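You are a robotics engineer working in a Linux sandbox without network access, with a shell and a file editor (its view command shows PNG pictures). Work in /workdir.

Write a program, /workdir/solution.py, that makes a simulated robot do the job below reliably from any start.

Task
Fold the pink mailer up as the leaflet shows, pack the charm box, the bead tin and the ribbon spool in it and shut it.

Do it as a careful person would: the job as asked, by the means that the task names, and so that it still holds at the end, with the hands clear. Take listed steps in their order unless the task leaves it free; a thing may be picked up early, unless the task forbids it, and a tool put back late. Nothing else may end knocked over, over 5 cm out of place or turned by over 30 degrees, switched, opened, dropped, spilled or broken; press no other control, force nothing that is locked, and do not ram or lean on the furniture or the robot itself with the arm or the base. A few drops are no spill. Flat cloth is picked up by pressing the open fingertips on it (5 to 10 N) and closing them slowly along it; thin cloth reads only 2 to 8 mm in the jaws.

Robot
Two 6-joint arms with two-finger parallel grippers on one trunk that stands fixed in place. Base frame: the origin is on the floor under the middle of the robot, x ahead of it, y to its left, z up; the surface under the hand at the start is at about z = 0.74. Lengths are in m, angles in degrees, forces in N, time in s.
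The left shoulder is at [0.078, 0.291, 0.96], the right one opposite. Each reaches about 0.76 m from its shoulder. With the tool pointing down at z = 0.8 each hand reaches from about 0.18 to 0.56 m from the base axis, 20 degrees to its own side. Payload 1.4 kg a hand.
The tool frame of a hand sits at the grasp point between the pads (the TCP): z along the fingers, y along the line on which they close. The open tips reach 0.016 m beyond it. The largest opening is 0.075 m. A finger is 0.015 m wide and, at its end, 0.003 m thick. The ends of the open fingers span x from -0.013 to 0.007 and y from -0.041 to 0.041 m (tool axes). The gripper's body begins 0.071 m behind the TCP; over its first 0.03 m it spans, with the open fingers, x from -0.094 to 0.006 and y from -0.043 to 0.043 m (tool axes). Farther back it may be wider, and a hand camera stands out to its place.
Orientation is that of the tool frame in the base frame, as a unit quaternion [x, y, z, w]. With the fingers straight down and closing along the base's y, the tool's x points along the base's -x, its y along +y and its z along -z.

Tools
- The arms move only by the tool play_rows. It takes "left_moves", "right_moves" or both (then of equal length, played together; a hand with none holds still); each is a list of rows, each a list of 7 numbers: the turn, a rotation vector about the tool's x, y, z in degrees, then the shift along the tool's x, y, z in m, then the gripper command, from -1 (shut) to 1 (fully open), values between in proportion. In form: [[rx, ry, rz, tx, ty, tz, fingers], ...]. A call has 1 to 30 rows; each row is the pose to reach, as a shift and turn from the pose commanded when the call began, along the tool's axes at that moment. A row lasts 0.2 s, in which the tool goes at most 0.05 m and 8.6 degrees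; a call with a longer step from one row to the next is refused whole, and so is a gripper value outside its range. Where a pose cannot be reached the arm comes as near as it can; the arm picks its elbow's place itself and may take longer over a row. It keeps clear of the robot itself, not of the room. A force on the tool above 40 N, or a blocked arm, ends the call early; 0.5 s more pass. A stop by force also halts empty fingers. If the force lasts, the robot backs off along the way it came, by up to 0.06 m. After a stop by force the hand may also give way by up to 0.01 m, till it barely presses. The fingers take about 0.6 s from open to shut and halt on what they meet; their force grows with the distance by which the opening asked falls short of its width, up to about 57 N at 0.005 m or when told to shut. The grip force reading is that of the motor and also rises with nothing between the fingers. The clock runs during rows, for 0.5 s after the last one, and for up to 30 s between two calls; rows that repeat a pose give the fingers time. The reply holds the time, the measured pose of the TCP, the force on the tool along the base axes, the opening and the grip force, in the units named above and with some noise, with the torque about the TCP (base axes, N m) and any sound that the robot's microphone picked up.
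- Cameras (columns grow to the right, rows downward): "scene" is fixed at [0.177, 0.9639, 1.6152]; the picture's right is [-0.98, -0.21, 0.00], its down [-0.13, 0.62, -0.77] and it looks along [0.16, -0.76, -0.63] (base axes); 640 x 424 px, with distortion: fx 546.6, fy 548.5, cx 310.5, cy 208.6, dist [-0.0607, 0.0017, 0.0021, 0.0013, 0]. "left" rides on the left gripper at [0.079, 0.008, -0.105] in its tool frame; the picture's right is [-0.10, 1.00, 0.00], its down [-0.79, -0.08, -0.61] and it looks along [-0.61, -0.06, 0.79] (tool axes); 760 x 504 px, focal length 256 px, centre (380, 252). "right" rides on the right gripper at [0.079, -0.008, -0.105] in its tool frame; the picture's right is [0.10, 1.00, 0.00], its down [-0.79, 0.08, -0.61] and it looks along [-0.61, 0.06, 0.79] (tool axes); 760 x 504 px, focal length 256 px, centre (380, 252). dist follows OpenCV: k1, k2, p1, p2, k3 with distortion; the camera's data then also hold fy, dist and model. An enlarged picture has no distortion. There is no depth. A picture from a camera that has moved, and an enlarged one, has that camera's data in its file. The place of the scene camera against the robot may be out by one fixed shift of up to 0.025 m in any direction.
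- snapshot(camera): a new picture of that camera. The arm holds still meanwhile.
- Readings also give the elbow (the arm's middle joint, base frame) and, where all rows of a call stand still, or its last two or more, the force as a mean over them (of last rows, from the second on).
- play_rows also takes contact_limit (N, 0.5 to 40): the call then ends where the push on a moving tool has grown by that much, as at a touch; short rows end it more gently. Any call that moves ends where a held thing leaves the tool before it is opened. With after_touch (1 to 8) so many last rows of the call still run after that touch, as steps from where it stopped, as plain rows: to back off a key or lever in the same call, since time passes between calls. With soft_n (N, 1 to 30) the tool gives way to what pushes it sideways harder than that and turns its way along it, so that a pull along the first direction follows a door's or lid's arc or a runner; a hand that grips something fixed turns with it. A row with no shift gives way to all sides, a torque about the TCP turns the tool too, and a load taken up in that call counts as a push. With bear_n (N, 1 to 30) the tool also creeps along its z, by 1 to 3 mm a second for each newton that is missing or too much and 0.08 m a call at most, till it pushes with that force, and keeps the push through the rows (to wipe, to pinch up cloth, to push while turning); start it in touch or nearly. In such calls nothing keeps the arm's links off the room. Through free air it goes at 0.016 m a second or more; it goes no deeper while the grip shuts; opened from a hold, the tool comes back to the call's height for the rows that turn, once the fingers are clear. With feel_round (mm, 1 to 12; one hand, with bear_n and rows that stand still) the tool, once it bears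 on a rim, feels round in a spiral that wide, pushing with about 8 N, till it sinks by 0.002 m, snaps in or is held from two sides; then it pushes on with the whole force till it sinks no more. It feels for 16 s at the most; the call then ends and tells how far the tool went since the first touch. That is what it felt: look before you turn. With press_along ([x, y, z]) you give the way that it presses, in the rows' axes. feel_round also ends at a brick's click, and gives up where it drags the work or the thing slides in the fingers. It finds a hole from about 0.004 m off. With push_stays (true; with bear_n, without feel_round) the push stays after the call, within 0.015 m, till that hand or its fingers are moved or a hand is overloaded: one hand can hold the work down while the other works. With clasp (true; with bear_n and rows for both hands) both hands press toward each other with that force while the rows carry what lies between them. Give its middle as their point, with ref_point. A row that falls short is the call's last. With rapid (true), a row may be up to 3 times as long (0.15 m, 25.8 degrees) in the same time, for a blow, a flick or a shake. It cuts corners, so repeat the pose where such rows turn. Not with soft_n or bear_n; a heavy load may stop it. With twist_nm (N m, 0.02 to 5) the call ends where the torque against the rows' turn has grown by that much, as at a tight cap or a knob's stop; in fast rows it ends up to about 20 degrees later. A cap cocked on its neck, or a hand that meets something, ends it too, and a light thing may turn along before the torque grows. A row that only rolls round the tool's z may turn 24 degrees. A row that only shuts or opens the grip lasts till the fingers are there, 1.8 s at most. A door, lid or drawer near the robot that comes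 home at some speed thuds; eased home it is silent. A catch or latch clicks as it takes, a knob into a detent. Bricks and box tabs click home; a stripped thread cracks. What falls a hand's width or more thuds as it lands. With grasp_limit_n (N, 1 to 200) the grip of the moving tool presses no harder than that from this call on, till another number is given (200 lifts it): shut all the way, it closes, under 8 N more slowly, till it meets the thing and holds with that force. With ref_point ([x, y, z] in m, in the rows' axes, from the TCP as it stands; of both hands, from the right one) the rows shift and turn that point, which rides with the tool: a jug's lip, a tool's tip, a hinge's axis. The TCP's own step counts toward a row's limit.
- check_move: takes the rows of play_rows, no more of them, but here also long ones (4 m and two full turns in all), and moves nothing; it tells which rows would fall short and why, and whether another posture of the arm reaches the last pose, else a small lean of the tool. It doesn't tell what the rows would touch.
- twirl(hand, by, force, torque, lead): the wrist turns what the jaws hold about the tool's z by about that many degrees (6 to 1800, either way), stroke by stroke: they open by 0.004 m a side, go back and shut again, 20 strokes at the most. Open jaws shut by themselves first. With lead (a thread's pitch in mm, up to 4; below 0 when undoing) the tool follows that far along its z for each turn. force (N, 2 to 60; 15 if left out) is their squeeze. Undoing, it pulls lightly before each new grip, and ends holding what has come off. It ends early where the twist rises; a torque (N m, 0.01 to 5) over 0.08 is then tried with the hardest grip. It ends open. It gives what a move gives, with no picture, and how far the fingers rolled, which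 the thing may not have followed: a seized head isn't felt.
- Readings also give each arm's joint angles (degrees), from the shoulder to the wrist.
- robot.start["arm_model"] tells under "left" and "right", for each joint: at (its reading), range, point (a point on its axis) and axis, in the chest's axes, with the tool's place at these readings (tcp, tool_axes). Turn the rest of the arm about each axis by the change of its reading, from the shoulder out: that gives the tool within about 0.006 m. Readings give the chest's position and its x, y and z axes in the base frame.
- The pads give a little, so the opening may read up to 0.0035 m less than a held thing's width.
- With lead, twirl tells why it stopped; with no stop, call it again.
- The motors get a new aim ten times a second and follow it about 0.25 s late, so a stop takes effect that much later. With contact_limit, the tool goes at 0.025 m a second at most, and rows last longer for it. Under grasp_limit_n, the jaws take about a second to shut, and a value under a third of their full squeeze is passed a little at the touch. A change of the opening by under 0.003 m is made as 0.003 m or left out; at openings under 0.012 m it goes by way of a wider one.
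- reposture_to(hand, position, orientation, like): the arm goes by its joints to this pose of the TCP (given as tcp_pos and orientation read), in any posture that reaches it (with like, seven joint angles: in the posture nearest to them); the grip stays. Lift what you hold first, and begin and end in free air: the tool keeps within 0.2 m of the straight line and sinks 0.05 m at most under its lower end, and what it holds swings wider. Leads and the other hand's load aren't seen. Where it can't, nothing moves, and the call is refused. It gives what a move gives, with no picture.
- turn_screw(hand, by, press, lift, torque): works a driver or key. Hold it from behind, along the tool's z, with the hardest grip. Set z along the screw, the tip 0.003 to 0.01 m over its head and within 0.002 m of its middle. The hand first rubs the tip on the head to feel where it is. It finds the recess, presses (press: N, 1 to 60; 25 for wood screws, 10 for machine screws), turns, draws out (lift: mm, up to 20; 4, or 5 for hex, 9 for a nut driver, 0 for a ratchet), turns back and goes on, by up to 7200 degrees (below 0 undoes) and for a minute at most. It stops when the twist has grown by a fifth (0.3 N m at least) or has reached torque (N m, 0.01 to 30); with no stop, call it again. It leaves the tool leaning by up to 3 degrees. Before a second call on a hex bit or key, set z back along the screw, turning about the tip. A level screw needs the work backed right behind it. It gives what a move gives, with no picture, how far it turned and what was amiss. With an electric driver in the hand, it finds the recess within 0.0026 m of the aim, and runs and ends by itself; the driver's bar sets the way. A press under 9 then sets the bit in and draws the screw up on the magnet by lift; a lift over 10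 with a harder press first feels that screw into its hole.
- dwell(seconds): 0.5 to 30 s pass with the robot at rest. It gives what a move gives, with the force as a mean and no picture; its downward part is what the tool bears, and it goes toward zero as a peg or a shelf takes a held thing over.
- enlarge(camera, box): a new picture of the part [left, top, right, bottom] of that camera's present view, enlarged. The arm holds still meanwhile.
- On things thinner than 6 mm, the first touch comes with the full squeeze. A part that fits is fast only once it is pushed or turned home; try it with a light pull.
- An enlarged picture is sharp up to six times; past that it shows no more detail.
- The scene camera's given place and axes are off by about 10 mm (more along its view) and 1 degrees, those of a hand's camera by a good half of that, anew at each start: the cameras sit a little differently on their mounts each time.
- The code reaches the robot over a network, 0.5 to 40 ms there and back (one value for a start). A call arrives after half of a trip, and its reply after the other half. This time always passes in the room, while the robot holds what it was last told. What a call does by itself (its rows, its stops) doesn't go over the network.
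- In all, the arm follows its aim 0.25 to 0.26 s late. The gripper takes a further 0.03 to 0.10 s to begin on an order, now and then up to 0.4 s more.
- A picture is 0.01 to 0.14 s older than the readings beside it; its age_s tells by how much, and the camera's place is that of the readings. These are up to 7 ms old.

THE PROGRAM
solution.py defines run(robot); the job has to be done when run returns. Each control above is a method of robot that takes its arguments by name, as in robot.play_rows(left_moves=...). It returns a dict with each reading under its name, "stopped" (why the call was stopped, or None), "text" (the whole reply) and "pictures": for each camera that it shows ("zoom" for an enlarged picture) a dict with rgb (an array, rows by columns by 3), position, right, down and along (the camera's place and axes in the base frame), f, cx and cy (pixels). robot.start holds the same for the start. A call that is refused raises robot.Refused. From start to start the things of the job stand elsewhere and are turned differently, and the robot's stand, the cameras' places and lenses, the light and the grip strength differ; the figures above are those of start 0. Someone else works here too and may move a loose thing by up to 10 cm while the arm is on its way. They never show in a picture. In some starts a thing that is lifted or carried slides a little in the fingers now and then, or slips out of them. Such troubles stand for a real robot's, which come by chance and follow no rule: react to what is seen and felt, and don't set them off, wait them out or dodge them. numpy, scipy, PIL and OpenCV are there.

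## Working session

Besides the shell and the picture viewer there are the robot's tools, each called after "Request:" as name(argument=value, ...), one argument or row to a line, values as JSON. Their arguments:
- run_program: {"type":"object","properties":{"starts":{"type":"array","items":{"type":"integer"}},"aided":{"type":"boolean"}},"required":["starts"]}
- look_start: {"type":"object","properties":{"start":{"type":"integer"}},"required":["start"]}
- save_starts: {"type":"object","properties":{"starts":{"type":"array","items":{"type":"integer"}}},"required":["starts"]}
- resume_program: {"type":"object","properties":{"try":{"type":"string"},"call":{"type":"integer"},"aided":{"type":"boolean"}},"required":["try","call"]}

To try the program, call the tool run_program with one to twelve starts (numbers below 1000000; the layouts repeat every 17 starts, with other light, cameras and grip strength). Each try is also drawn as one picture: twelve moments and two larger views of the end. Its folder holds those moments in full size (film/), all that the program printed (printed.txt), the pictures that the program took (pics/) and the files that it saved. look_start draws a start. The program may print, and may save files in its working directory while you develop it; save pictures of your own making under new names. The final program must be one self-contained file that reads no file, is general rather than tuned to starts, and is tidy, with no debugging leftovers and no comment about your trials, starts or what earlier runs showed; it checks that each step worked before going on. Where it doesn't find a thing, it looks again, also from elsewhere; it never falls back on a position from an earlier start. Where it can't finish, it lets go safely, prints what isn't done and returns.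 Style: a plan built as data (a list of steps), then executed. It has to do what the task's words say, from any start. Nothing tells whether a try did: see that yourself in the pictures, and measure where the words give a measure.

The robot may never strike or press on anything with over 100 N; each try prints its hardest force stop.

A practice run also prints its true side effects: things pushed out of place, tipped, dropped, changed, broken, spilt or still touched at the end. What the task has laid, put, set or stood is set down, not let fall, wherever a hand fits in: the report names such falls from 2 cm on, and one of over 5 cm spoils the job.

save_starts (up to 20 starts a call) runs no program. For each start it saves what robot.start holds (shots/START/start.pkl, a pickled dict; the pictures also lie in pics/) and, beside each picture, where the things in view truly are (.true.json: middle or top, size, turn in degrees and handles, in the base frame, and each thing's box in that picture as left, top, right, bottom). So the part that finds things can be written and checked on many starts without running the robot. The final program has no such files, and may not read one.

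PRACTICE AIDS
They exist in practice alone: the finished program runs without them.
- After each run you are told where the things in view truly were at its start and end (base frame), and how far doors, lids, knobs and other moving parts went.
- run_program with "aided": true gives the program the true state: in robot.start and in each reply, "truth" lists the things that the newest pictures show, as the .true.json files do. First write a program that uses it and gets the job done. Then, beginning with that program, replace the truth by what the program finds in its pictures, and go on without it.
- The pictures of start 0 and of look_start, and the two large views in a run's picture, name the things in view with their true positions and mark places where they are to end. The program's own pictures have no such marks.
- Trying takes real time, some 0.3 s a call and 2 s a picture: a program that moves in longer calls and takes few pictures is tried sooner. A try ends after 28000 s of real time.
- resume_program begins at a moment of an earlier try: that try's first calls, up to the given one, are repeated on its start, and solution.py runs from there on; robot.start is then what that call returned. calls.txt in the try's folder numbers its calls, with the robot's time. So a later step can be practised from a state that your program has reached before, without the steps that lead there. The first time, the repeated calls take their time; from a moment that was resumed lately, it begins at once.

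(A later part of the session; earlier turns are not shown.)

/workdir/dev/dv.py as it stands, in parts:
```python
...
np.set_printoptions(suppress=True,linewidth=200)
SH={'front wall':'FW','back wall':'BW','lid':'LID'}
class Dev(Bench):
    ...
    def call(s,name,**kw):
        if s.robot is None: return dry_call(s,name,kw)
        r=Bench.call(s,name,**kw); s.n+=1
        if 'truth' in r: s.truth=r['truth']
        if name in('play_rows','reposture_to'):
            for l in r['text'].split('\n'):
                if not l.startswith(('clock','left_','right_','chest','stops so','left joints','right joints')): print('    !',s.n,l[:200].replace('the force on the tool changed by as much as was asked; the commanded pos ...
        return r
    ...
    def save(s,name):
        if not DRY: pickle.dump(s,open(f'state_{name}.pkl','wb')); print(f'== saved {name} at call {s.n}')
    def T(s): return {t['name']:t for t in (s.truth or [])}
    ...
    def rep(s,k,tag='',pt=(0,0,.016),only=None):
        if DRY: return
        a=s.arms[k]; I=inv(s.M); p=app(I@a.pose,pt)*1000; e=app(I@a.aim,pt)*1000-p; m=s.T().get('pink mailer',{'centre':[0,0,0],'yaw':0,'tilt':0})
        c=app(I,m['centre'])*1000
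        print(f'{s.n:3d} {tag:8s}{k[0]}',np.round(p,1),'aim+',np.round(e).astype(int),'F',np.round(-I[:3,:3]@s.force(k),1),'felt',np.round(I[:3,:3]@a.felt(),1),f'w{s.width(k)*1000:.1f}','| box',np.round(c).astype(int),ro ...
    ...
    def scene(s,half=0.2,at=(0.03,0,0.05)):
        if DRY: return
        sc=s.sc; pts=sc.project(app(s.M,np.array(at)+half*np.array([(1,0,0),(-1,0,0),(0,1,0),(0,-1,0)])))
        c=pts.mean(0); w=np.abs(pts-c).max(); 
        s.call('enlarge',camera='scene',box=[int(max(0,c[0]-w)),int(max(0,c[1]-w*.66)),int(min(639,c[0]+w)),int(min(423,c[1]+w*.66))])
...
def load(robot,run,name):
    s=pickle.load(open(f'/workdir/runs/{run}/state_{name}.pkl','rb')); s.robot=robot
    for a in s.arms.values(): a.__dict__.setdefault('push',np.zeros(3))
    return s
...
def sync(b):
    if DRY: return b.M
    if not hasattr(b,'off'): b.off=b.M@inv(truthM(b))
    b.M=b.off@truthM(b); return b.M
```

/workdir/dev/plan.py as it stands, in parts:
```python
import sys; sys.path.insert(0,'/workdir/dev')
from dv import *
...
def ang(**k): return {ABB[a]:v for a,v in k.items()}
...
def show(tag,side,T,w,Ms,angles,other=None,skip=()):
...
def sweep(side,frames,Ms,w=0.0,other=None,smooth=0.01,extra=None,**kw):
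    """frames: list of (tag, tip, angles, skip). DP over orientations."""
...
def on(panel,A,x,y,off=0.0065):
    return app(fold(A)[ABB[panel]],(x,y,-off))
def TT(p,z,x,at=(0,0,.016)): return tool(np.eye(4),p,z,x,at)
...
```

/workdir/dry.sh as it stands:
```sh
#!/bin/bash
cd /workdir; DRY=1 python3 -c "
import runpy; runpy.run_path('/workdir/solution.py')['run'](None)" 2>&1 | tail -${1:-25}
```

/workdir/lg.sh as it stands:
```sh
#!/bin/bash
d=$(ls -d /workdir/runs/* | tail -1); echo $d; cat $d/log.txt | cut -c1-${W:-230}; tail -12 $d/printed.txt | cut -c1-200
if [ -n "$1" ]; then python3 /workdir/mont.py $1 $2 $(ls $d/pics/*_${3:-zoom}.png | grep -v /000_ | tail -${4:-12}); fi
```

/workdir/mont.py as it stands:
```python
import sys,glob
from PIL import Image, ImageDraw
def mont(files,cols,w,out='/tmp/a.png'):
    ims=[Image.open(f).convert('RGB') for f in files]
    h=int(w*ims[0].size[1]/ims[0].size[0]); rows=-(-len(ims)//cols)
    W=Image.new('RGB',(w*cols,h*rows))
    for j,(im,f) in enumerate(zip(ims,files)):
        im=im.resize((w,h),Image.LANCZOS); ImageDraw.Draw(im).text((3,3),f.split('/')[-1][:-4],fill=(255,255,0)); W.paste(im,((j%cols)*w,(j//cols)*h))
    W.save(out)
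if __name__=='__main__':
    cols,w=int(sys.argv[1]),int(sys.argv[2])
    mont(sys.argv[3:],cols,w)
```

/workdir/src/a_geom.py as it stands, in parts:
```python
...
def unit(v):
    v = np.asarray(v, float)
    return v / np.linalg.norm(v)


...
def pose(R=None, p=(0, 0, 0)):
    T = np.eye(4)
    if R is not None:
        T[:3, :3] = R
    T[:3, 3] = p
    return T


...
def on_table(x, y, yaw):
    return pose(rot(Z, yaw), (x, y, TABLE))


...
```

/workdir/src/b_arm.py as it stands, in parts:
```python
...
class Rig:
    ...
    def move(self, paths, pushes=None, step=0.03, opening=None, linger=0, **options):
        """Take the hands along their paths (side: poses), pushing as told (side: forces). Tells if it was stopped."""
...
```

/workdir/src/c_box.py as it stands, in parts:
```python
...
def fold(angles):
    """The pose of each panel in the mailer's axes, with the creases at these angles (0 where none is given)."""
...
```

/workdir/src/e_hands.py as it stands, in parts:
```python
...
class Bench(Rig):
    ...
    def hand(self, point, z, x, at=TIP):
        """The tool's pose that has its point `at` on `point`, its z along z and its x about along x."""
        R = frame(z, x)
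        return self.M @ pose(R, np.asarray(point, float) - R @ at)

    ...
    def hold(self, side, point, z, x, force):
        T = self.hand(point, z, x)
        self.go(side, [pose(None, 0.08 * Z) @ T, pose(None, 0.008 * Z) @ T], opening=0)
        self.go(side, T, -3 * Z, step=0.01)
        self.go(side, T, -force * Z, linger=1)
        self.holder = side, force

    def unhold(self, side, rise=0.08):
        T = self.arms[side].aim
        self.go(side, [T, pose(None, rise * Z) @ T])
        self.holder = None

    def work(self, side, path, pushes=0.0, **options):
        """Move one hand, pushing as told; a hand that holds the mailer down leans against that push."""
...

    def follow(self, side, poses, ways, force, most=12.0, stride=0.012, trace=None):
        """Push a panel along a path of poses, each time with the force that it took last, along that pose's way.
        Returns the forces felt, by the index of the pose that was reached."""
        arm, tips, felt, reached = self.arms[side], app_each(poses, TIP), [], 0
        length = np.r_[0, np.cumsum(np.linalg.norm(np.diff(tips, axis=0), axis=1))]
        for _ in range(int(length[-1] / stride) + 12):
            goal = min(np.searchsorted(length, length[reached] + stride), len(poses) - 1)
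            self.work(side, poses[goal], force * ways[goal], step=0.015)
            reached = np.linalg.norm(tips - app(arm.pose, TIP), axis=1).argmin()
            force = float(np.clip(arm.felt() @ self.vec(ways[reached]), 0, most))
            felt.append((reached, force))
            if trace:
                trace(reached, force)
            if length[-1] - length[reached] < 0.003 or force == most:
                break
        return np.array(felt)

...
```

```bash
cd /workdir; cat > solution.py <<'E'
import sys; sys.path.insert(0,'/workdir/dev')
from dv import *
@guarded
def run(robot):
    b=load(robot,'039_start3','pried'); b.call('dwell',seconds=0.5); M=b.M
    W=lambda *a,**k:b.work('left',*a,**k)
    zl,xl=(.6,-.35,-.72),(-.28,1,0); S=lambda p:b.hand(p,zl,xl); v=.06
    W([S((-.13,.12,.09)),S((-.135,.125,.025))],opening=0,linger=1); W([S((-.105,.11,.016)),S((-.098,v,.016))],step=.015); b.rep('left','under')
    b.unhold('right',.03); b.rep('left','rest')
    def tip(a):
        P=fold({'front wall':a})['front wall']
        if a>=55: return app(P,(.041,-v,-.0055)),P[:3,2]
        return app(P,(.062,-v,-.0055))+.021*np.array([cos(55),0,-sin(55)]),unit(P[:3,2]+(1,0,.7))
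    As=np.arange(30,181,2.5); T,D=zip(*map(tip,As))
    H=b.hand((.018,-.035,.003),(0,.2,-1),(-.75,-.65,0))
    b.go('right',[pose(None,.05*Z)@H,pose(None,.015*Z)@H]); b.rep('left','rest')
    b.move({'right':H,'left':S(T[0])},{'right':-6*Z,'left':b.vec(1*D[0])},step=.01);b.rep('left','touch')
    b.holder='right',30; W(S(T[0]),4*D[0],linger=1); b.rep('right','floor'); b.rep('left','floor')
    f=b.follow('left',[S(p) for p in T],D,4,trace=lambda i,f:b.rep('left',f'{As[i]:.0f} {f:.1f}'))
    b.scene(); b.save('fwflat')
    W([S(T[i]) for i in (-1,-15,-30,-42)]); b.rep('left','back')
    W(S(T[-42]+(-.01,0,.06))); b.rep('left','back'); b.save('fwdone')
E
./dry.sh
```

```text
(no output)
```

Request:
resume_program(
  try="039_start3",
  call=157,
  aided=true,
)

```text
start 3: the program ran to its end; ended at 176 s after 36 calls; force stops 0; side effects: order box is still touched; picture: runs/040_start3/film.png
truly, at the start (base frame, m): pink mailer middle [0.344, -0.135, 0.741], turned -83.0 degrees; charm box middle [0.335, 0.172, 0.752], turned -99.0 degrees; pink mailer inside top [0.348, -0.134, 0.743], turned -83.0 degrees; bead tin middle [0.422, 0.152, 0.752], turned -113.0 degrees; ribbon spool middle [0.51, 0.132, 0.752], turned -88.0 degrees; pink mailer front wall middle [0.255, -0.146, 0.741], turned to 0.0 degrees (shut 90.0, open 0.0); order tray middle [0.422, 0.152, 0.744], turned -103.0 degrees; pink mailer left outer wall middle [0.329, -0.01, 0.741], turned to -0.0 degrees (shut 90.0, open 0.0); pink mailer left front ear middle [0.242, -0.03, 0.741], turned to -0.0 degrees (shut 90.0, open 0.0); pink mailer back wall middle [0.434, -0.123, 0.741], turned to -0.0 degrees (shut 90.0, open 0.0); pink mailer left inner wall middle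 [0.321, 0.058, 0.741], turned to 0.0 degrees (shut 90.0, open 0.0); pink mailer right outer wall middle [0.36, -0.259, 0.741], turned to -0.0 degrees (shut 90.0, open 0.0); pink mailer right front ear middle [0.27, -0.261, 0.741], turned to -0.0 degrees (shut 90.0, open 0.0); pink mailer left wall top middle [0.325, 0.024, 0.741], turned to 0.0 degrees (shut 90.0, open 0.0); pink mailer left back ear middle [0.419, -0.008, 0.741], turned to 0.0 degrees (shut 90.0, open 0.0); pink mailer right back ear middle [0.447, -0.239, 0.741], turned to 0.0 degrees (shut 90.0, open 0.0)
truly, at the end (base frame, m): pink mailer middle [0.386, -0.187, 0.741], turned -117.0 degrees; pink mailer inside top [0.39, -0.189, 0.743], turned -117.0 degrees; bead tin middle [0.422, 0.152, 0.752], turned -113.0 degrees; ribbon spool middle [0.51, 0.132, 0.752], turned -88.0 degrees; pink mailer back wall middle [0.466, -0.228, 0.75], turned to 16.1 degrees (shut 90.0, open 0.0); pink mailer right outer wall middle [0.33, -0.299, 0.742], turned to 0.8 degrees (shut 90.0, open 0.0); pink mailer front wall middle [0.316, -0.152, 0.765], turned to 49.5 degrees (shut 90.0, open 0.0); pink mailer right back ear middle [0.412, -0.331, 0.75], turned to 0.0 degrees (shut 90.0, open 0.0); pink mailer left front ear middle [0.369, -0.048, 0.764], turned to 0.0 degrees (shut 90.0, open 0.0); pink mailer right front ear middle [0.264, -0.255, 0.764], turned to 0.0 degrees (shut 90.0, open 0.0); pink mailer right wall top middle [0.314, -0.33, 0.742], turned to -0.1 degrees (shut 90.0, open 0.0); pink mailer right inner wall middle [0.299, -0.36, 0.743], turned to 0.1 degrees (shut 90.0, open 0.0); pink mailer left outer wall middle [0.443, -0.076, 0.742], turned to 0.6 degrees (shut 90.0, open 0.0);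 pink mailer lid middle [0.542, -0.267, 0.775], turned to 0.1 degrees (shut 90.0, open 0.0); pink mailer right lid wing middle [0.495, -0.361, 0.775], turned to 0.1 degrees (shut 90.0, open 0.0); pink mailer left back ear middle [0.518, -0.124, 0.75], turned to 0.0 degrees (shut 90.0, open 0.0)
truly, parts that move: pink mailer front wall turns from 90 (shut) to 0 (open) degrees: 0 at the start, 0 to 98.2 on the way, 49.5 at the end; pink mailer left outer wall turns from 90 (shut) to 0 (open) degrees: -0 at the start, -0 to 1.6 on the way, 0.6 at the end; pink mailer left front ear turns from 90 (shut) to 0 (open) degrees: -0 at the start, -0 to -0 on the way, 0 at the end; pink mailer back wall turns from 90 (shut) to 0 (open) degrees: -0 at the start, -0 to 49 on the way, 16.1 at the end; pink mailer left inner wall turns from 90 (shut) to 0 (open) degrees: 0 at the start, 0 to 0.1 on the way, 0.1 at the end; pink mailer right outer wall turns from 90 (shut) to 0 (open) degrees: -0 at the start, -0 to 1.7 on the way, 0.8 at the end; pink mailer right front ear turns from 90 (shut) to 0 (open) degrees: -0 at the start, -0 to -0 on the way, 0 at the end; pink mailer left wall top turns from 90 (shut) to 0 (open) degrees: 0 at the start, 0 to 0 on the way, -0 at the end
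```

```bash
cd /workdir; ./lg.sh
```

```text
/workdir/runs/040_start3
162 under   l [-100.6   63.    13.8] aim+ [ 3 -3  2] F [ 0.6 -1.1 -0.5] felt [ 1.3 -0.5 -1.2] w0.0 | box [ 7  8 18] 0 16 BW=16 LOW=2 ROW=2
164 rest    l [-100.6   62.6   13.4] aim+ [ 2 -2  3] F [ 0.6 -0.6 -0.4] felt [ 0.9 -0.3 -0.5] w0.0 | box [ 7  8 18] 0 16 BW=16
166 rest    l [-100.4   62.6   13.6] aim+ [ 2 -3  2] F [ 0.9  0.1 -0.6] felt [ 0.7 -0.2 -0.3] w0.0 | box [ 7  8 18] 0 16 BW=16
168 touch   l [-105.5   65.6    8.1] aim+ [ 2 -6  2] F [0.6 0.3 2.1] felt [ 0.8 -0.4  1.1] w0.0 | box [ 7 11  8] -2 6 BW=16 FW=10 ROW=2
170 floor   r [ 13.6 -39.5  -3.7] aim+ [4 4 7] F [ -1.6   0.3 -29.7] felt [ -1.2  -0.4 -26. ] w0.0 | box [ 7 11  1] -2 0 BW=16 FW=26
170 floor   l [-102.4   67.6   10.2] aim+ [-1 -7  0] F [ 2.5 -0.6  2.2] felt [ 2.2 -0.7  3.5] w0.0 | box [ 7 11  1] -2 0 BW=16 FW=26
172 38 4.2  l [-100.    66.4   16.5] aim+ [ 4 -6  6] F [ 2.2 -0.5  4.2] felt [ 3.4 -1.   2.5] w0.0 | box [ 7 11  1] -2 0 BW=16 FW=31
174 50 4.2  l [-91.2  66.3  28.2] aim+ [ 0 -6  0] F [ 3.5 -1.   1. ] felt [ 3.5 -1.2  2.4] w0.0 | box [ 7 11  1] -2 0 BW=16 FW=45
176 65 4.8  l [-80.9  65.7  36.3] aim+ [ 0 -6  0] F [ 3.8 -1.5  2.8] felt [ 6.  -1.9 -1.4] w0.0 | box [ 7 11  1] -2 0 BW=16 FW=58
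178 80 5.7  l [-71.2  65.5  41.1] aim+ [ 1 -5  0] F [ 4.6 -1.5  1. ] felt [ 6.1 -1.4 -1.7] w0.0 | box [ 7 11  1] -2 0 BW=16 FW=68
180 102 4.4 l [-55.6  64.7  44.3] aim+ [-4 -5 -2] F [ 4.9 -1.7  0.1] felt [ 4.4 -0.6 -0.5] w0.0 | box [ 7 11  1] -2 0 BW=16 FW=88
182 115 5.7 l [-49.5  63.6  31.3] aim+ [ 6 -4  8] F [ 6.4 -0.9 -2.5] felt [ 5.1 -0.8 -2.7] w0.0 | box [ 7 11  1] -2 0 BW=16 FW=98
184 120 8.8 l [-52.9  65.2  16.9] aim+ [17 -5 18] F [ 8.  -0.6 -1.8] felt [ 7.5 -1.  -4.7] w0.0 | box [ 7 11  1] -2 0 BW=16 FW=93
186 148 5.0 l [-55.6  69.1   4.3] aim+ [23 -9 29] F [ 3.8  0.1 -1.1] felt [ 5.9  0.3 -2.2] w0.0 | box [ 7 11  1] -2 0 BW=16 FW=77
188 180 12.0l [-55.   68.7   0.5] aim+ [34 -9 17] F [ 14.3  -4.6 -15. ] felt [ 12.5  -3.6 -13.5] w0.0 | box [ 7 11  1] -2 0 BW=16 FW=78
== saved fwflat at call 189
191 back    l [-76.   64.5  35. ] aim+ [ 3 -4  5] F [-0.7  0.4  2.5] felt [-0.  -0.2  0.8] w0.0 | box [ 7 11  1] -2 0 BW=16 FW=63
193 back    l [-82.1  62.8  98.6] aim+ [-1 -3  2] F [-0.8  0.2  0.6] felt [-2.   0.7  2. ] w0.0 | box [ 7 11  1] -2 0 BW=16 FW=50
== saved fwdone at call 193
```

```bash
cd /workdir; sed -i 's/self.work(side, poses\[goal\], force \* ways\[goal\], step=0.015)/self.work(side, poses[goal], force * ways[reached], step=0.015)/; s/most=12.0, stride=0.012/most=12.0, stride=0.010/' src/e_hands.py; sed -i "s/b.holder='right',30/b.holder='right',25/; s/(.041,-v,-.0055)/(.043,-v,-.0045)/" solution.py; ./dry.sh
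```

```text
(no output)
```

Request:
resume_program(
  try="039_start3",
  call=157,
  aided=true,
)

```text
start 3: the program ran to its end; ended at 177 s after 40 calls; force stops 0; side effects: order box is still touched; picture: runs/041_start3/film.png
truly, at the start (base frame, m): pink mailer middle [0.344, -0.135, 0.741], turned -83.0 degrees; charm box middle [0.335, 0.172, 0.752], turned -99.0 degrees; pink mailer inside top [0.348, -0.134, 0.743], turned -83.0 degrees; bead tin middle [0.422, 0.152, 0.752], turned -113.0 degrees; ribbon spool middle [0.51, 0.132, 0.752], turned -88.0 degrees; pink mailer front wall middle [0.255, -0.146, 0.741], turned to 0.0 degrees (shut 90.0, open 0.0); order tray middle [0.422, 0.152, 0.744], turned -103.0 degrees; pink mailer left outer wall middle [0.329, -0.01, 0.741], turned to -0.0 degrees (shut 90.0, open 0.0); pink mailer left front ear middle [0.242, -0.03, 0.741], turned to -0.0 degrees (shut 90.0, open 0.0); pink mailer back wall middle [0.434, -0.123, 0.741], turned to -0.0 degrees (shut 90.0, open 0.0); pink mailer left inner wall middle [0.321, 0.058, 0.741], turned to 0.0 degrees (shut 90.0, open 0.0); pink mailer right outer wall middle [0.36, -0.259, 0.741], turned to -0.0 degrees (shut 90.0, open 0.0); pink mailer right front ear middle [0.27, -0.261, 0.741], turned to -0.0 degrees (shut 90.0, open 0.0); pink mailer left wall top middle [0.325, 0.024, 0.741], turned to 0.0 degrees (shut 90.0, open 0.0); pink mailer left back ear middle [0.419, -0.008, 0.741], turned to 0.0 degrees (shut 90.0, open 0.0); pink mailer right back ear middle [0.447, -0.239, 0.741], turned to 0.0 degrees (shut 90.0, open 0.0)
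truly, at the end (base frame, m): pink mailer middle [0.387, -0.188, 0.741], turned -117.0 degrees; pink mailer inside top [0.391, -0.19, 0.743], turned -117.0 degrees; bead tin middle [0.422, 0.152, 0.752], turned -113.0 degrees; ribbon spool middle [0.51, 0.132, 0.752], turned -88.0 degrees; pink mailer back wall middle [0.467, -0.229, 0.75], turned to 16.2 degrees (shut 90.0, open 0.0); pink mailer right outer wall middle [0.33, -0.299, 0.742], turned to 0.0 degrees (shut 90.0, open 0.0); pink mailer front wall middle [0.327, -0.157, 0.771], turned to 73.7 degrees (shut 90.0, open 0.0); pink mailer right back ear middle [0.412, -0.332, 0.75], turned to 0.0 degrees (shut 90.0, open 0.0); pink mailer left front ear middle [0.378, -0.053, 0.77], turned to -5.0 degrees (shut 90.0, open 0.0); pink mailer right front ear middle [0.272, -0.259, 0.77], turned to -5.0 degrees (shut 90.0, open 0.0); pink mailer right wall top middle [0.314, -0.33, 0.742], turned to -0.1 degrees (shut 90.0, open 0.0); pink mailer right inner wall middle [0.298, -0.361, 0.742], turned to 0.1 degrees (shut 90.0, open 0.0); pink mailer left outer wall middle [0.444, -0.077, 0.742], turned to 0.1 degrees (shut 90.0, open 0.0); pink mailer lid middle [0.542, -0.268, 0.775], turned to 0.1 degrees (shut 90.0, open 0.0); pink mailer right lid wing middle [0.495, -0.362, 0.775], turned to 0.1 degrees (shut 90.0, open 0.0); pink mailer left back ear middle [0.518, -0.125, 0.75], turned to 0.0 degrees (shut 90.0, open 0.0)
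truly, parts that move: pink mailer front wall turns from 90 (shut) to 0 (open) degrees: 0 at the start, 0 to 140.8 on the way, 73.7 at the end; pink mailer left outer wall turns from 90 (shut) to 0 (open) degrees: -0 at the start, -0 to 1.6 on the way, 0.1 at the end; pink mailer left front ear turns from 90 (shut) to 0 (open) degrees: -0 at the start, -11.1 to -0 on the way, -5 at the end; pink mailer back wall turns from 90 (shut) to 0 (open) degrees: -0 at the start, -0 to 16.2 on the way, 16.2 at the end; pink mailer left inner wall turns from 90 (shut) to 0 (open) degrees: 0 at the start, 0 to 0.1 on the way, 0.1 at the end; pink mailer right outer wall turns from 90 (shut) to 0 (open) degrees: -0 at the start, -0 to 1.7 on the way, 0 at the end; pink mailer right front ear turns from 90 (shut) to 0 (open) degrees: -0 at the start, -11.1 to -0 on the way, -5 at the end; pink mailer left wall top turns from 90 (shut) to 0 (open) degrees: 0 at the start, 0 to 0 on the way, -0 at the end
```

```bash
cd /workdir; ./lg.sh | tail -19
```

```text
166 rest    l [-100.4   62.6   13.6] aim+ [ 2 -3  2] F [ 0.9  0.1 -0.6] felt [ 0.7 -0.2 -0.3] w0.0 | box [ 7  8 18] 0 16 BW=16
168 touch   l [-105.5   65.6    8.1] aim+ [ 2 -6  2] F [0.6 0.3 2.1] felt [ 0.8 -0.4  1.1] w0.0 | box [ 7 11  8] -2 6 BW=16 FW=10 ROW=2
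170 floor   r [ 14.8 -38.5  -0.8] aim+ [3 3 4] F [ -1.3  -0.4 -24.9] felt [ -1.3  -0.3 -22.1] w0.0 | box [ 7 11  1] -2 0 BW=16 FW=26
170 floor   l [-102.3   67.5   10.2] aim+ [-1 -7  0] F [ 2.2 -0.5  2.5] felt [ 2.1 -0.7  3.3] w0.0 | box [ 7 11  1] -2 0 BW=16 FW=26
172 35 4.2  l [-101.    66.3   14.8] aim+ [ 3 -6  5] F [ 2.2 -2.2  5.6] felt [ 2.8 -0.9  3.2] w0.0 | box [ 7 11  1] -2 0 BW=16 FW=30
174 42 4.2  l [-95.8  65.9  22.5] aim+ [ 1 -6  2] F [ 4.8 -2.1  1.2] felt [ 3.7 -1.2  2.2] w0.0 | box [ 7 11  1] -2 0 BW=16 FW=38
176 50 4.2  l [-90.7  66.   28.5] aim+ [ 2 -6  2] F [ 6.6 -2.9  0.3] felt [ 5.3 -1.8  0. ] w0.0 | box [ 7 11  1] -2 0 BW=16 FW=46
178 62 3.3  l [-81.9  65.5  36.2] aim+ [-3 -5  0] F [ 1.6 -1.3  4.6] felt [ 2.6 -0.9  2. ] w0.0 | box [ 7 11  1] -2 0 BW=16 FW=57
180 72 4.1  l [-75.5  65.6  39.7] aim+ [ 3 -5  3] F [ 3.9 -1.6  3.3] felt [ 4.3 -1.4 -0.3] w0.0 | box [ 7 11  1] -2 0 BW=16 FW=64
182 85 4.2  l [-66.5  64.9  42.9] aim+ [ 1 -5  1] F [ 4.6 -2.4  1.1] felt [ 4.1 -1.   1.2] w0.0 | box [ 7 11  1] -2 0 BW=16 FW=75
184 100 5.0 l [-55.1  64.3  45.1] aim+ [-1 -4 -1] F [ 4.9 -1.4  0.6] felt [ 4.9 -1.2 -0.9] w0.0 | box [ 7 11  1] -2 0 BW=16 FW=88
186 118 3.8 l [-43.5  64.4  43.1] aim+ [-2 -4 -1] F [ 5.2 -1.  -1.2] felt [ 4.  -0.5 -0.6] w0.0 | box [ 7 11  1] -2 0 BW=16 FW=104
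188 132 5.2 l [-32.6  61.8  37.5] aim+ [-1 -2 -1] F [ 4.1 -1.7 -3.6] felt [ 4.2 -0.9 -3. ] w0.0 | box [ 7 11  1] -2 0 BW=16 FW=122
190 145 7.5 l [-24.8  61.6  30.9] aim+ [ 0 -1 -3] F [ 5.9 -1.9 -6. ] felt [ 5.4 -1.1 -5.4] w0.0 | box [ 7 11  1] -2 0 BW=16 FW=136 LFE=-2 RFE=-2
192 152 12.0l [-22.4  61.5  26.9] aim+ [ 2 -1 -7] F [  9.3  -2.  -10.9] felt [  9.5  -2.3 -11.5] w0.0 | box [ 7 11  1] -2 0 BW=16 FW=141 LFE=-10 RFE=-10
== saved fwflat at call 193
195 back    l [-74.4  61.4  37.7] aim+ [ 2 -1  5] F [0.1 1.2 0.4] felt [ 1.  -0.3 -1.2] w0.0 | box [ 8 10  1] -2 0 BW=16 FW=74 LFE=-5 RFE=-5
197 back    l [-82.8  61.4 101. ] aim+ [ 0 -1  1] F [ 0.5 -0.6  0.1] felt [ 0.2 -0.   0.1] w0.0 | box [ 8 10  1] -2 0 BW=16 FW=74 LFE=-5 RFE=-5
== saved fwdone at call 197
```

```bash
cd /workdir; cat > solution.py <<'E'
import sys,time; sys.path.insert(0,'/workdir/dev')
from dv import *
@guarded
def run(robot):
    b=load(robot,'041_start3','fwflat'); b.call('dwell',seconds=0.5); sync(b)
    W=lambda *a,**k:b.work('left',*a,**k)
    zl,xl=(.6,-.35,-.72),(-.28,1,0); S=lambda p:b.hand(p,zl,xl); v=.06
    P=lambda a:fold({'front wall':a})['front wall']; T=lambda a:S(app(P(a),(.046,-v,-.0045)))
    def press(F,sec,A=141):
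        W([T(a) for a in (90,115,A)],[f*P(a)[:3,2] for a,f in ((90,2),(115,4),(A,F))],step=.015,linger=2); b.rep('left',f'F{F}')
        t=time.time()
        for s in sec: b.call('dwell',seconds=s)
        b.rep('left',f'{sum(sec)}s {time.time()-t:.0f}')
        W([T(a) for a in (A,110,70)]); b.rep('left','rest')
    W([T(a) for a in (141,110,70)]); b.rep('left','rest')
    press(8,[10]); press(8,[20]); press(8,[30,30]); b.call('dwell',seconds=30); b.rep('left','later'); b.save('crept'); press(14,[2],146); press(20,[2],152); b.scene()
E
./dry.sh
```

```text
(no output)
```

Request:
resume_program(
  try="041_start3",
  call=193,
  aided=true,
)

```text
start 3: the program ran to its end; ended at 326 s after 31 calls; force stops 0; side effects: order box is still touched; picture: runs/042_start3/film.png
truly, at the start (base frame, m): pink mailer middle [0.344, -0.135, 0.741], turned -83.0 degrees; charm box middle [0.335, 0.172, 0.752], turned -99.0 degrees; pink mailer inside top [0.348, -0.134, 0.743], turned -83.0 degrees; bead tin middle [0.422, 0.152, 0.752], turned -113.0 degrees; ribbon spool middle [0.51, 0.132, 0.752], turned -88.0 degrees; pink mailer front wall middle [0.255, -0.146, 0.741], turned to 0.0 degrees (shut 90.0, open 0.0); order tray middle [0.422, 0.152, 0.744], turned -103.0 degrees; pink mailer left outer wall middle [0.329, -0.01, 0.741], turned to -0.0 degrees (shut 90.0, open 0.0); pink mailer left front ear middle [0.242, -0.03, 0.741], turned to -0.0 degrees (shut 90.0, open 0.0); pink mailer back wall middle [0.434, -0.123, 0.741], turned to -0.0 degrees (shut 90.0, open 0.0); pink mailer left inner wall middle [0.321, 0.058, 0.741], turned to 0.0 degrees (shut 90.0, open 0.0); pink mailer right outer wall middle [0.36, -0.259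, 0.741], turned to -0.0 degrees (shut 90.0, open 0.0); pink mailer right front ear middle [0.27, -0.261, 0.741], turned to -0.0 degrees (shut 90.0, open 0.0); pink mailer left wall top middle [0.325, 0.024, 0.741], turned to 0.0 degrees (shut 90.0, open 0.0); pink mailer left back ear middle [0.419, -0.008, 0.741], turned to 0.0 degrees (shut 90.0, open 0.0); pink mailer right back ear middle [0.447, -0.239, 0.741], turned to 0.0 degrees (shut 90.0, open 0.0)
truly, at the end (base frame, m): pink mailer middle [0.386, -0.187, 0.741], turned -117.0 degrees; pink mailer inside top [0.39, -0.189, 0.743], turned -117.0 degrees; bead tin middle [0.422, 0.152, 0.752], turned -113.0 degrees; ribbon spool middle [0.51, 0.132, 0.752], turned -88.0 degrees; pink mailer left front ear middle [0.372, -0.055, 0.772], turned to -33.5 degrees (shut 90.0, open 0.0); pink mailer front wall middle [0.334, -0.161, 0.773], turned to 91.1 degrees (shut 90.0, open 0.0); pink mailer back wall middle [0.466, -0.228, 0.75], turned to 16.1 degrees (shut 90.0, open 0.0); pink mailer right outer wall middle [0.329, -0.299, 0.742], turned to 0.0 degrees (shut 90.0, open 0.0); pink mailer right back ear middle [0.411, -0.331, 0.75], turned to 0.0 degrees (shut 90.0, open 0.0); pink mailer right front ear middle [0.27, -0.254, 0.772], turned to -33.5 degrees (shut 90.0, open 0.0); pink mailer left outer wall middle [0.443, -0.076, 0.742], turned to 0.0 degrees (shut 90.0, open 0.0); pink mailer right wall top middle [0.313, -0.33, 0.742], turned to -0.1 degrees (shut 90.0, open 0.0); pink mailer left wall top middle [0.459, -0.045, 0.742], turned to -0.0 degrees (shut 90.0, open 0.0); pink mailer right inner wall middle [0.298, -0.36, 0.742], turned to 0.1 degrees (shut 90.0, open 0.0); pink mailer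 left inner wall middle [0.475, -0.015, 0.742], turned to 0.1 degrees (shut 90.0, open 0.0); pink mailer lid middle [0.542, -0.267, 0.775], turned to 0.1 degrees (shut 90.0, open 0.0)
truly, parts that move: pink mailer front wall turns from 90 (shut) to 0 (open) degrees: 0 at the start, 0 to 158.5 on the way, 91.1 at the end; pink mailer left outer wall turns from 90 (shut) to 0 (open) degrees: -0 at the start, -0 to 1.6 on the way, 0 at the end; pink mailer left front ear turns from 90 (shut) to 0 (open) degrees: -0 at the start, -69 to -0 on the way, -33.5 at the end; pink mailer back wall turns from 90 (shut) to 0 (open) degrees: -0 at the start, -0 to 16.1 on the way, 16.1 at the end; pink mailer left inner wall turns from 90 (shut) to 0 (open) degrees: 0 at the start, 0 to 0.1 on the way, 0.1 at the end; pink mailer right outer wall turns from 90 (shut) to 0 (open) degrees: -0 at the start, -0 to 1.7 on the way, 0 at the end; pink mailer right front ear turns from 90 (shut) to 0 (open) degrees: -0 at the start, -69 to -0 on the way, -33.5 at the end; pink mailer left wall top turns from 90 (shut) to 0 (open) degrees: 0 at the start, 0 to 0 on the way, -0 at the end
```

```bash
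cd /workdir; ./lg.sh | cut -c1-40,78-200
```

```text
/workdir/runs/042_start3
196 rest    l [-79.7  61.4  40.8] aim+ [.2  0.2  0.4] w0.0 | box [2 8 1] 0 0 BW=16 FW=76 LFE=-2 RFE=-2
198 F8      l [-25.6  61.   33.6] aim+ [.2 -0.5 -6.3] w0.0 | box [2 8 1] 0 0 BW=16 FW=138 LFE=-7 RFE=-7
199 10s 12  l [-25.2  61.   33.4] aim+ [.5 -0.6 -6.7] w0.0 | box [2 8 1] 0 0 BW=16 FW=138 LFE=-8 RFE=-8
201 rest    l [-79.4  62.5  40.4] aim+ [.3 -0.2 -0. ] w0.0 | box [2 8 1] 0 0 BW=16 FW=81 LFE=-3 RFE=-3
203 F8      l [-25.2  62.3  34.6] aim+ [.6  0.  -4.9] w0.0 | box [2 8 1] 0 0 BW=16 FW=138 LFE=-6 RFE=-6
204 20s 22  l [-24.6  62.2  34.1] aim+ [.9  0.2 -4. ] w0.0 | box [2 8 1] 0 0 BW=16 FW=139 LFE=-8 RFE=-8
206 rest    l [-78.2  62.   40. ] aim+ [.7  0.6  2.6] w0.0 | box [2 8 1] 0 0 BW=16 FW=81 LFE=-3 RFE=-3
208 F8      l [-24.9  60.4  34.1] aim+ [.5 -0.6 -6.9] w0.0 | box [2 8 1] 0 0 BW=16 FW=138 LFE=-7 RFE=-7
210 60s 69  l [-23.7  60.6  33.1] aim+ [.5 -0.3 -5.7] w0.0 | box [2 8 1] 0 0 BW=16 FW=140 LFE=-11 RFE=-11
212 rest    l [-78.7  63.2  42. ] aim+ [.5 -0.   1.2] w0.0 | box [2 8 1] 0 0 BW=16 FW=82 LFE=-2 RFE=-2
213 later   l [-80.3  62.3  42.4] aim+ [.8 -0.3 -0.4] w0.0 | box [2 8 1] 0 0 BW=16 FW=82 LFE=-2 RFE=-2
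== saved crept at call 213
215 F14     l [-26.8  65.1  26.6] aim+ [[  8.5  -0.9 -11.9] w0.0 | box [2 8 1] 0 0 BW=16 FW=143 LFE=-17 RFE=-17
216 2s 3    l [-26.6  65.2  26.4] aim+ [8.2  -0.9 -11.6] w0.0 | box [2 8 1] 0 0 BW=16 FW=143 LFE=-18 RFE=-18
218 rest    l [-80.2  62.2  41.8] aim+ [.4 -0.6 -1.3] w0.0 | box [2 8 1] 0 0 BW=16 FW=85 LFE=-5 RFE=-5
220 F20     l [-28.4  65.8  19.6] aim+ [[ 13.   -1.9 -20.1] w0.0 | box [2 8 1] 0 0 BW=16 FW=148 LFE=-29 RFE=-29
221 2s 3    l [-25.1  65.9  14.1] aim+ [[  7.9  -0.3 -15.1] w0.0 | box [2 8 1] 0 0 BW=16 FW=158 LFE=-69 RFE=-69
223 rest    l [-79.8  62.5  41.3] aim+ [.  -0.5 -0.6] w0.0 | box [2 8 1] 0 0 BW=16 FW=91 LFE=-34 RFE=-34
```

```bash
cd /workdir; cat > /tmp/p1.py <<'E'
import sys; sys.path.insert(0,'/workdir/dev')
from plan import *
Ms=[on_table(.385,-.19,-27),on_table(.40,-.24,-25)]
HA=TT((-.012,.04,.003),(.2,-.4,-.89),(0,1,0)); HB=TT((0,.149,.003),(.1,-.4,-.9),(-1,.3,0))
for a in (16,90,105): show(f'HA{a}','left',HA,0,Ms,ang(FW=86,BW=a,LID=9),skip=('floor',))
for a in (55,90,120,146): show(f'HB{a}','left',HB,0,Ms,ang(FW=86,BW=a,LID=5),skip=('left outer wall','left wall top','left inner wall'))
def tipA(a,z,r=.131):
    P=fold(ang(BW=a))['back wall']; d=np.interp(a,(16,60,90),(.022,.033,.045)); h=max(-z@P[:3,2],0)/z[1]*d*(z@P[:3,2]>0 or 1)
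    return app(P,(r,-.1347+d,-(d*max(-z@P[:3,2],0)/z[1]+.008)))
for z in ((0,.77,-.64),(.15,.78,-.6)):
  z=unit(z)
  for a in (16,50,90,110): show(f'A{a}','right',TT(tipA(a,z),z,-X),0,Ms,ang(FW=86,BW=a),other=('left',HA,0),skip=('right lid wing',))
fr=[(f'B{a}',on('BW',ang(BW=a),r,v,.008),ang(FW=86,BW=a),('back wall',)) for a,r,v in ((75,.13,-.08),(90,.125,-.05),(105,.12,-.04),(120,.09,-.03),(130,.058,-.02),(145,.05,-.02))]
sweep('right',fr,Ms,other=('left',HB,0))
E
python3 /tmp/p1.py
```

```text
HA16     z[ 0.2  -0.4  -0.89] x[ 0.09  0.92 -0.39] room [32 -1] q [ 76  34  47 -15  60] FW:7@89 LFE:9@102
HA90     z[ 0.2  -0.4  -0.89] x[ 0.09  0.92 -0.39] room [32 -1] q [ 76  34  47 -15  60] TF:5@200 FW:7@89 LFE:9@102
HA105    z[ 0.2  -0.4  -0.89] x[ 0.09  0.92 -0.39] room [32 -1] q [ 76  34  47 -15  60] TF:-31@200 LLW:2@200 LID:5@132 FW:7@89 LFE:9@102
HB55     z[ 0.1  -0.4  -0.91] x[-0.96  0.21 -0.2 ] room [ -3 -30] q [ 87  14  68 -22  -1] 
HB90     z[ 0.1  -0.4  -0.91] x[-0.96  0.21 -0.2 ] room [ -3 -30] q [ 87  14  68 -22  -1] LLW:-2@132
HB120    z[ 0.1  -0.4  -0.91] x[-0.96  0.21 -0.2 ] room [ -3 -30] q [ 87  14  68 -22  -1] LBE:8@52 LLW:8@104
HB146    z[ 0.1  -0.4  -0.91] x[-0.96  0.21 -0.2 ] room [ -3 -30] q [ 87  14  68 -22  -1] LBE:4@32
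A16      z[ 0.    0.77 -0.64] x[-1.  0.  0.] room [25 -6] q [84 29 74 50 -9] 
A50      z[ 0.    0.77 -0.64] x[-1.  0.  0.] room [25 20] q [63 55 68 50 -9] 
A90      z[ 0.    0.77 -0.64] x[-1.  0.  0.] room [25 25] q [36 94 56 50 -7] 
A110     z[ 0.    0.77 -0.64] x[-1.  0.  0.] room [25 25] q [ 28 108  50  50  -8] 
A16      z[ 0.15  0.78 -0.6 ] x[-0.99  0.12 -0.09] room [23 22] q [68 63 44 53 -1] 
A50      z[ 0.15  0.78 -0.6 ] x[-0.99  0.12 -0.09] room [23 22] q [53 76 46 53  0] 
A90      z[ 0.15  0.78 -0.6 ] x[-0.99  0.12 -0.09] room [24 22] q [ 30 104  39  53   1] 
A110     z[ 0.15  0.78 -0.6 ] x[-0.99  0.12 -0.09] room [24 22] q [ 21 120  35  53   0] 
B75      z[ 0.93  0.2  -0.31] x[ 0.15 -0.97 -0.2 ] room [14 14] q [ 23 160 -74 -17 -72] LID:7@24 RLW:8@22
B90      z[ 0.77  0.4  -0.5 ] x[ 0.21 -0.89 -0.4 ] room [15 16] q [  2 159 -41  -2 -61] LID:1@22 RLW:12@37
B105     z[-0.29  0.51 -0.81] x[-0.08 -0.86 -0.51] room [29 20] q [ 33  89  68  35 -78] LID:9@22 TF:14@63 RLW:14@63
B120     z[-0.29  0.51 -0.81] x[-0.08 -0.86 -0.51] room [39 30] q [ 33  97  58  35 -76] LID:13@22
B130     z[-0.29  0.51 -0.81] x[-0.08 -0.86 -0.51] room [39 35] q [ 38  97  53  35 -74] LID:15@22
B145     z[-0.29  0.51 -0.81] x[-0.08 -0.86 -0.51] room [39 39] q [ 39 100  49  35 -74] 
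```

```bash
cd /workdir; cat > /tmp/p1.py <<'E'
import sys; sys.path.insert(0,'/workdir/dev')
from plan import *
Ms=[on_table(.385,-.19,-27),on_table(.40,-.23,-27)]
ex=lambda t,G:(1+G[:,2,2])*200
for p in ((-.012,.04,.003),(.005,.04,.003)):
  HA=sweep('left',[('HA',np.array(p),[ang(FW=86,BW=a,LID=9) for a in (16,88)],('floor','table'))],Ms,extra=ex)[0]
for p in ((0,.149,.003),(-.02,.149,.003)):
  HB=sweep('left',[('HB',np.array(p),[ang(FW=86,BW=a,LID=5,LFE=-8) for a in (90,105,120,135,146)],('table','left outer wall','left wall top','left inner wall'))],Ms,extra=ex)[0]
  for a in (90,120): show('','left',HB,0,Ms,ang(FW=86,BW=a,LID=5),skip=('table','left outer wall','left wall top','left inner wall'))
for z,x in (((-.15,.72,-.68),-X),((-.25,.65,-.72),(-1,-.5,0)),((-.25,.65,-.72),(-.3,-1,0))):
  for a,r,v in ((90,.125,-.08),(105,.12,-.04),(120,.09,-.03),(145,.05,-.02)):
    show(f'B{a}','right',TT(on('BW',ang(BW=a),r,v,.008),z,x),0,Ms,ang(FW=86,BW=a),other=('left',HB,0),skip=('back wall',))
E
python3 /tmp/p1.py
```

```text
HA       z[ 0.45 -0.38 -0.81] x[-0.89 -0.09 -0.45] room [47 29] q [ 64  64  17 -10 -26] LFE:5@102 FW:6@97 LLW:11@121 LID:12@118 table:14@22
HA       z[ 0.59  0.   -0.81] x[-0.81 -0.   -0.59] room [37 13] q [ 71  48  29  17 -25] LID:11@121 FW:12@89 LFE:13@102 table:15@22
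HB       z[ 0.2  -0.35 -0.91] x[-0.29 -0.91  0.29] room [36 19] q [ 69  54  41 -19 -85] table:9@24
         z[ 0.2  -0.35 -0.91] x[-0.29 -0.91  0.29] room [36 19] q [ 69  54  41 -19 -85] table:9@24
         z[ 0.2  -0.35 -0.91] x[-0.29 -0.91  0.29] room [36 19] q [ 69  54  41 -19 -85] table:9@24 LLW:14@158
HB       z[ 0.2  -0.35 -0.91] x[-0.29 -0.91  0.29] room [36 31] q [ 64  66  36 -19 -85] table:9@24
         z[ 0.2  -0.35 -0.91] x[-0.29 -0.91  0.29] room [36 31] q [ 64  66  36 -19 -85] table:9@24
         z[ 0.2  -0.35 -0.91] x[-0.29 -0.91  0.29] room [36 31] q [ 64  66  36 -19 -85] table:9@24
B90      z[-0.15  0.72 -0.68] x[-0.99 -0.11  0.1 ] room [28 24] q [41 87 64 46 -7] RLW:3@22 LID:8@22
B105     z[-0.15  0.72 -0.68] x[-0.99 -0.11  0.1 ] room [28 28] q [34 99 51 47  2] LID:5@22 RLW:10@45
B120     z[-0.15  0.72 -0.68] x[-0.99 -0.11  0.1 ] room [28 28] q [ 36 107  40  47   5] LID:8@22
B145     z[-0.15  0.72 -0.68] x[-0.99 -0.11  0.1 ] room [28 28] q [ 43 108  31  47   7] LID:13@22
B90      z[-0.25  0.65 -0.72] x[-0.91 -0.4  -0.05] room [23 14] q [ 44  77  74  42 -26] RLW:3@22 LID:9@22
B105     z[-0.25  0.65 -0.72] x[-0.91 -0.4  -0.05] room [31 26] q [ 38  90  62  43 -18] LID:8@22
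B120     z[-0.25  0.65 -0.72] x[-0.91 -0.4  -0.05] room [31 32] q [ 39  98  52  43 -15] LID:12@22
B145     z[-0.25  0.65 -0.72] x[-0.91 -0.4  -0.05] room [31 31] q [ 45  99  43  44 -14] 
B90      z[-0.25  0.65 -0.72] x[-0.51 -0.72 -0.47] room [24 16] q [ 39  82  72  42 -62] RLW:0@45 LID:10@21
B105     z[-0.25  0.65 -0.72] x[-0.51 -0.72 -0.47] room [31 27] q [ 33  94  61  44 -53] LID:7@22 TF:12@63 RLW:12@63
B120     z[-0.25  0.65 -0.72] x[-0.51 -0.72 -0.47] room [31 31] q [ 33 102  50  44 -51] LID:10@22
B145     z[-0.25  0.65 -0.72] x[-0.51 -0.72 -0.47] room [31 31] q [ 40 103  41  44 -49] 
```

```bash
cd /workdir; cat > solution.py <<'E'
import sys,time; sys.path.insert(0,'/workdir/dev')
from dv import *
@guarded
def run(robot):
    b=load(robot,'041_start3','fwflat'); b.call('dwell',seconds=10); sync(b); b.rep('left','held')
    zl,xl=(.6,-.35,-.72),(-.28,1,0); S=lambda p:b.hand(p,zl,xl); v=.06
    P=lambda a:fold({'front wall':a})['front wall']; T=lambda a:S(app(P(a),(.046,-v,-.0045)))
    b.work('left',[T(141),T(110),T(70),S((-.09,.07,.11))]); b.unhold('right',.12); sync(b); b.rep('left','rest'); b.save('fw')
    zr=unit((.1,.78,-.62)); zb=unit((-.18,.7,-.69))
    def tipA(a,r=.131):
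        P=fold({'back wall':a})['back wall']; d=np.interp(a,(16,60,90),(.022,.033,.045))
        return app(P,(r,-.1347+d,-(d*max(-zr@P[:3,2],0)/zr[1]+.007))),P[:3,2]
    R=lambda p,z=zr:b.hand(p,z,-X); p0=tipA(14)[0]
    b.go('right',[R(p0+(0,-.05,.12)),R(p0+(0,-.04,0))])
    b.hold('left',(-.005,.04,.003),(.45,-.38,-.81),(-.89,-.09,-.45),14); b.rep('left','hold'); sync(b)
    b.work('right',R(tipA(14)[0]),step=.015); b.rep('right','under')
    As=np.arange(14,97,2.); T,D=zip(*map(tipA,As))
    b.follow('right',[R(p) for p in T],np.array(D)+.3*Y,1,most=5,stride=.02,trace=lambda i,f:b.rep('right',f'{As[i]:.0f} {f:.1f}'))
    b.call('dwell',seconds=3)
    b.work('right',[R(T[i]) for i in (-1,-10,-20,-28)]); b.rep('right','back')
    b.unhold('left',.1); b.hold('left',(-.015,.149,.003),(.2,-.35,-.91),(-.29,-.91,.29),18); b.rep('left','hold'); sync(b); b.save('bwA')
    def tipB(a):
        P=fold({'back wall':a})['back wall']; k=np.clip((a-75)/25,0,1); z=unit(zr+(zb-zr)*k)
        if a<=75: return R(tipA(a)[0]),P[:3,2]
        r=np.interp(a,(75,105,128),(.131,.12,.053)); v=np.interp(a,(75,105,128),(-.096,-.04,-.02))
        return R(app(P,(r,v,-np.interp(a,(75,100),(.015,.006)))),z),rot(-Y,8)@P[:3,2]
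    As=np.arange(42,156,1.); T,D=zip(*map(tipB,As))
    b.follow('right',T,D,0.5,most=12,stride=.016,trace=lambda i,f:b.rep('right',f'{As[i]:.0f} {f:.1f}'))
    b.call('dwell',seconds=10); b.rep('right','held'); b.scene()
    b.work('right',[T[i] for i in (-10,-30,-50,-70)]); b.rep('right','back'); b.save('bw')
E
./dry.sh
```

```text
(no output)
```

Request:
resume_program(
  try="041_start3",
  call=193,
  aided=true,
)

```text
start 3: the program ran to its end; ended at 218 s after 40 calls; force stops 0; side effects: none; picture: runs/043_start3/film.png
truly, at the start (base frame, m): pink mailer middle [0.344, -0.135, 0.741], turned -83.0 degrees; charm box middle [0.335, 0.172, 0.752], turned -99.0 degrees; pink mailer inside top [0.348, -0.134, 0.743], turned -83.0 degrees; bead tin middle [0.422, 0.152, 0.752], turned -113.0 degrees; ribbon spool middle [0.51, 0.132, 0.752], turned -88.0 degrees; pink mailer front wall middle [0.255, -0.146, 0.741], turned to 0.0 degrees (shut 90.0, open 0.0); order tray middle [0.422, 0.152, 0.744], turned -103.0 degrees; pink mailer left outer wall middle [0.329, -0.01, 0.741], turned to -0.0 degrees (shut 90.0, open 0.0); pink mailer left front ear middle [0.242, -0.03, 0.741], turned to -0.0 degrees (shut 90.0, open 0.0); pink mailer back wall middle [0.434, -0.123, 0.741], turned to -0.0 degrees (shut 90.0, open 0.0); pink mailer left inner wall middle [0.321, 0.058, 0.741], turned to 0.0 degrees (shut 90.0, open 0.0); pink mailer right outer wall middle [0.36, -0.259, 0.741], turned to -0.0 degrees (shut 90.0, open 0.0); pink mailer right front ear middle [0.27, -0.261, 0.741], turned to -0.0 degrees (shut 90.0, open 0.0); pink mailer left wall top middle [0.325, 0.024, 0.741], turned to 0.0 degrees (shut 90.0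, open 0.0); pink mailer left back ear middle [0.419, -0.008, 0.741], turned to 0.0 degrees (shut 90.0, open 0.0); pink mailer right back ear middle [0.447, -0.239, 0.741], turned to 0.0 degrees (shut 90.0, open 0.0)
truly, at the end (base frame, m): pink mailer middle [0.474, -0.202, 0.759], turned -133.0 degrees; charm box middle [0.335, 0.172, 0.752], turned -99.0 degrees; pink mailer inside top [0.477, -0.205, 0.759], turned -133.0 degrees; bead tin middle [0.422, 0.152, 0.752], turned -113.0 degrees; ribbon spool middle [0.51, 0.132, 0.752], turned -88.0 degrees; pink mailer front wall middle [0.437, -0.168, 0.806], turned to 85.7 degrees (shut 90.0, open 0.0); pink mailer right lid wing middle [0.531, -0.401, 0.742], turned to 0.9 degrees (shut 90.0, open 0.0); pink mailer right back ear middle [0.457, -0.346, 0.742], turned to 0.6 degrees (shut 90.0, open 0.0); pink mailer right front ear middle [0.355, -0.25, 0.806], turned to -8.0 degrees (shut 90.0, open 0.0); pink mailer left front ear middle [0.514, -0.081, 0.806], turned to -7.3 degrees (shut 90.0, open 0.0); pink mailer lid middle [0.602, -0.324, 0.742], turned to 0.3 degrees (shut 90.0, open 0.0); heart block middle [0.51, -0.585, 0.756], turned -82.0 degrees; pink mailer tuck flap middle [0.664, -0.382, 0.742], turned to -0.2 degrees (shut 90.0, open 0.0); letter v block middle [0.575, -0.585, 0.756], turned -89.0 degrees; pink mailer right outer wall middle [0.388, -0.293, 0.759], turned to 0.1 degrees (shut 90.0, open 0.0); pink mailer back wall middle [0.538, -0.263, 0.742], turned to 16.4 degrees (shut 90.0, open 0.0)
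truly, parts that move: pink mailer front wall turns from 90 (shut) to 0 (open) degrees: 0 at the start, 0 to 144 on the way, 85.7 at the end; pink mailer left outer wall turns from 90 (shut) to 0 (open) degrees: -0 at the start, -0 to 3.7 on the way, -0 at the end; pink mailer left front ear turns from 90 (shut) to 0 (open) degrees: -0 at the start, -21 to -0 on the way, -7.3 at the end; pink mailer back wall turns from 90 (shut) to 0 (open) degrees: -0 at the start, -0 to 28.1 on the way, 16.4 at the end; pink mailer left inner wall turns from 90 (shut) to 0 (open) degrees: 0 at the start, 0 to 0.1 on the way, 0.1 at the end; pink mailer right outer wall turns from 90 (shut) to 0 (open) degrees: -0 at the start, -0 to 0.2 on the way, 0.1 at the end; pink mailer right front ear turns from 90 (shut) to 0 (open) degrees: -0 at the start, -21 to -0 on the way, -8 at the end; pink mailer left wall top turns from 90 (shut) to 0 (open) degrees: 0 at the start, -0.1 to 0 on the way, -0.1 at the end
```

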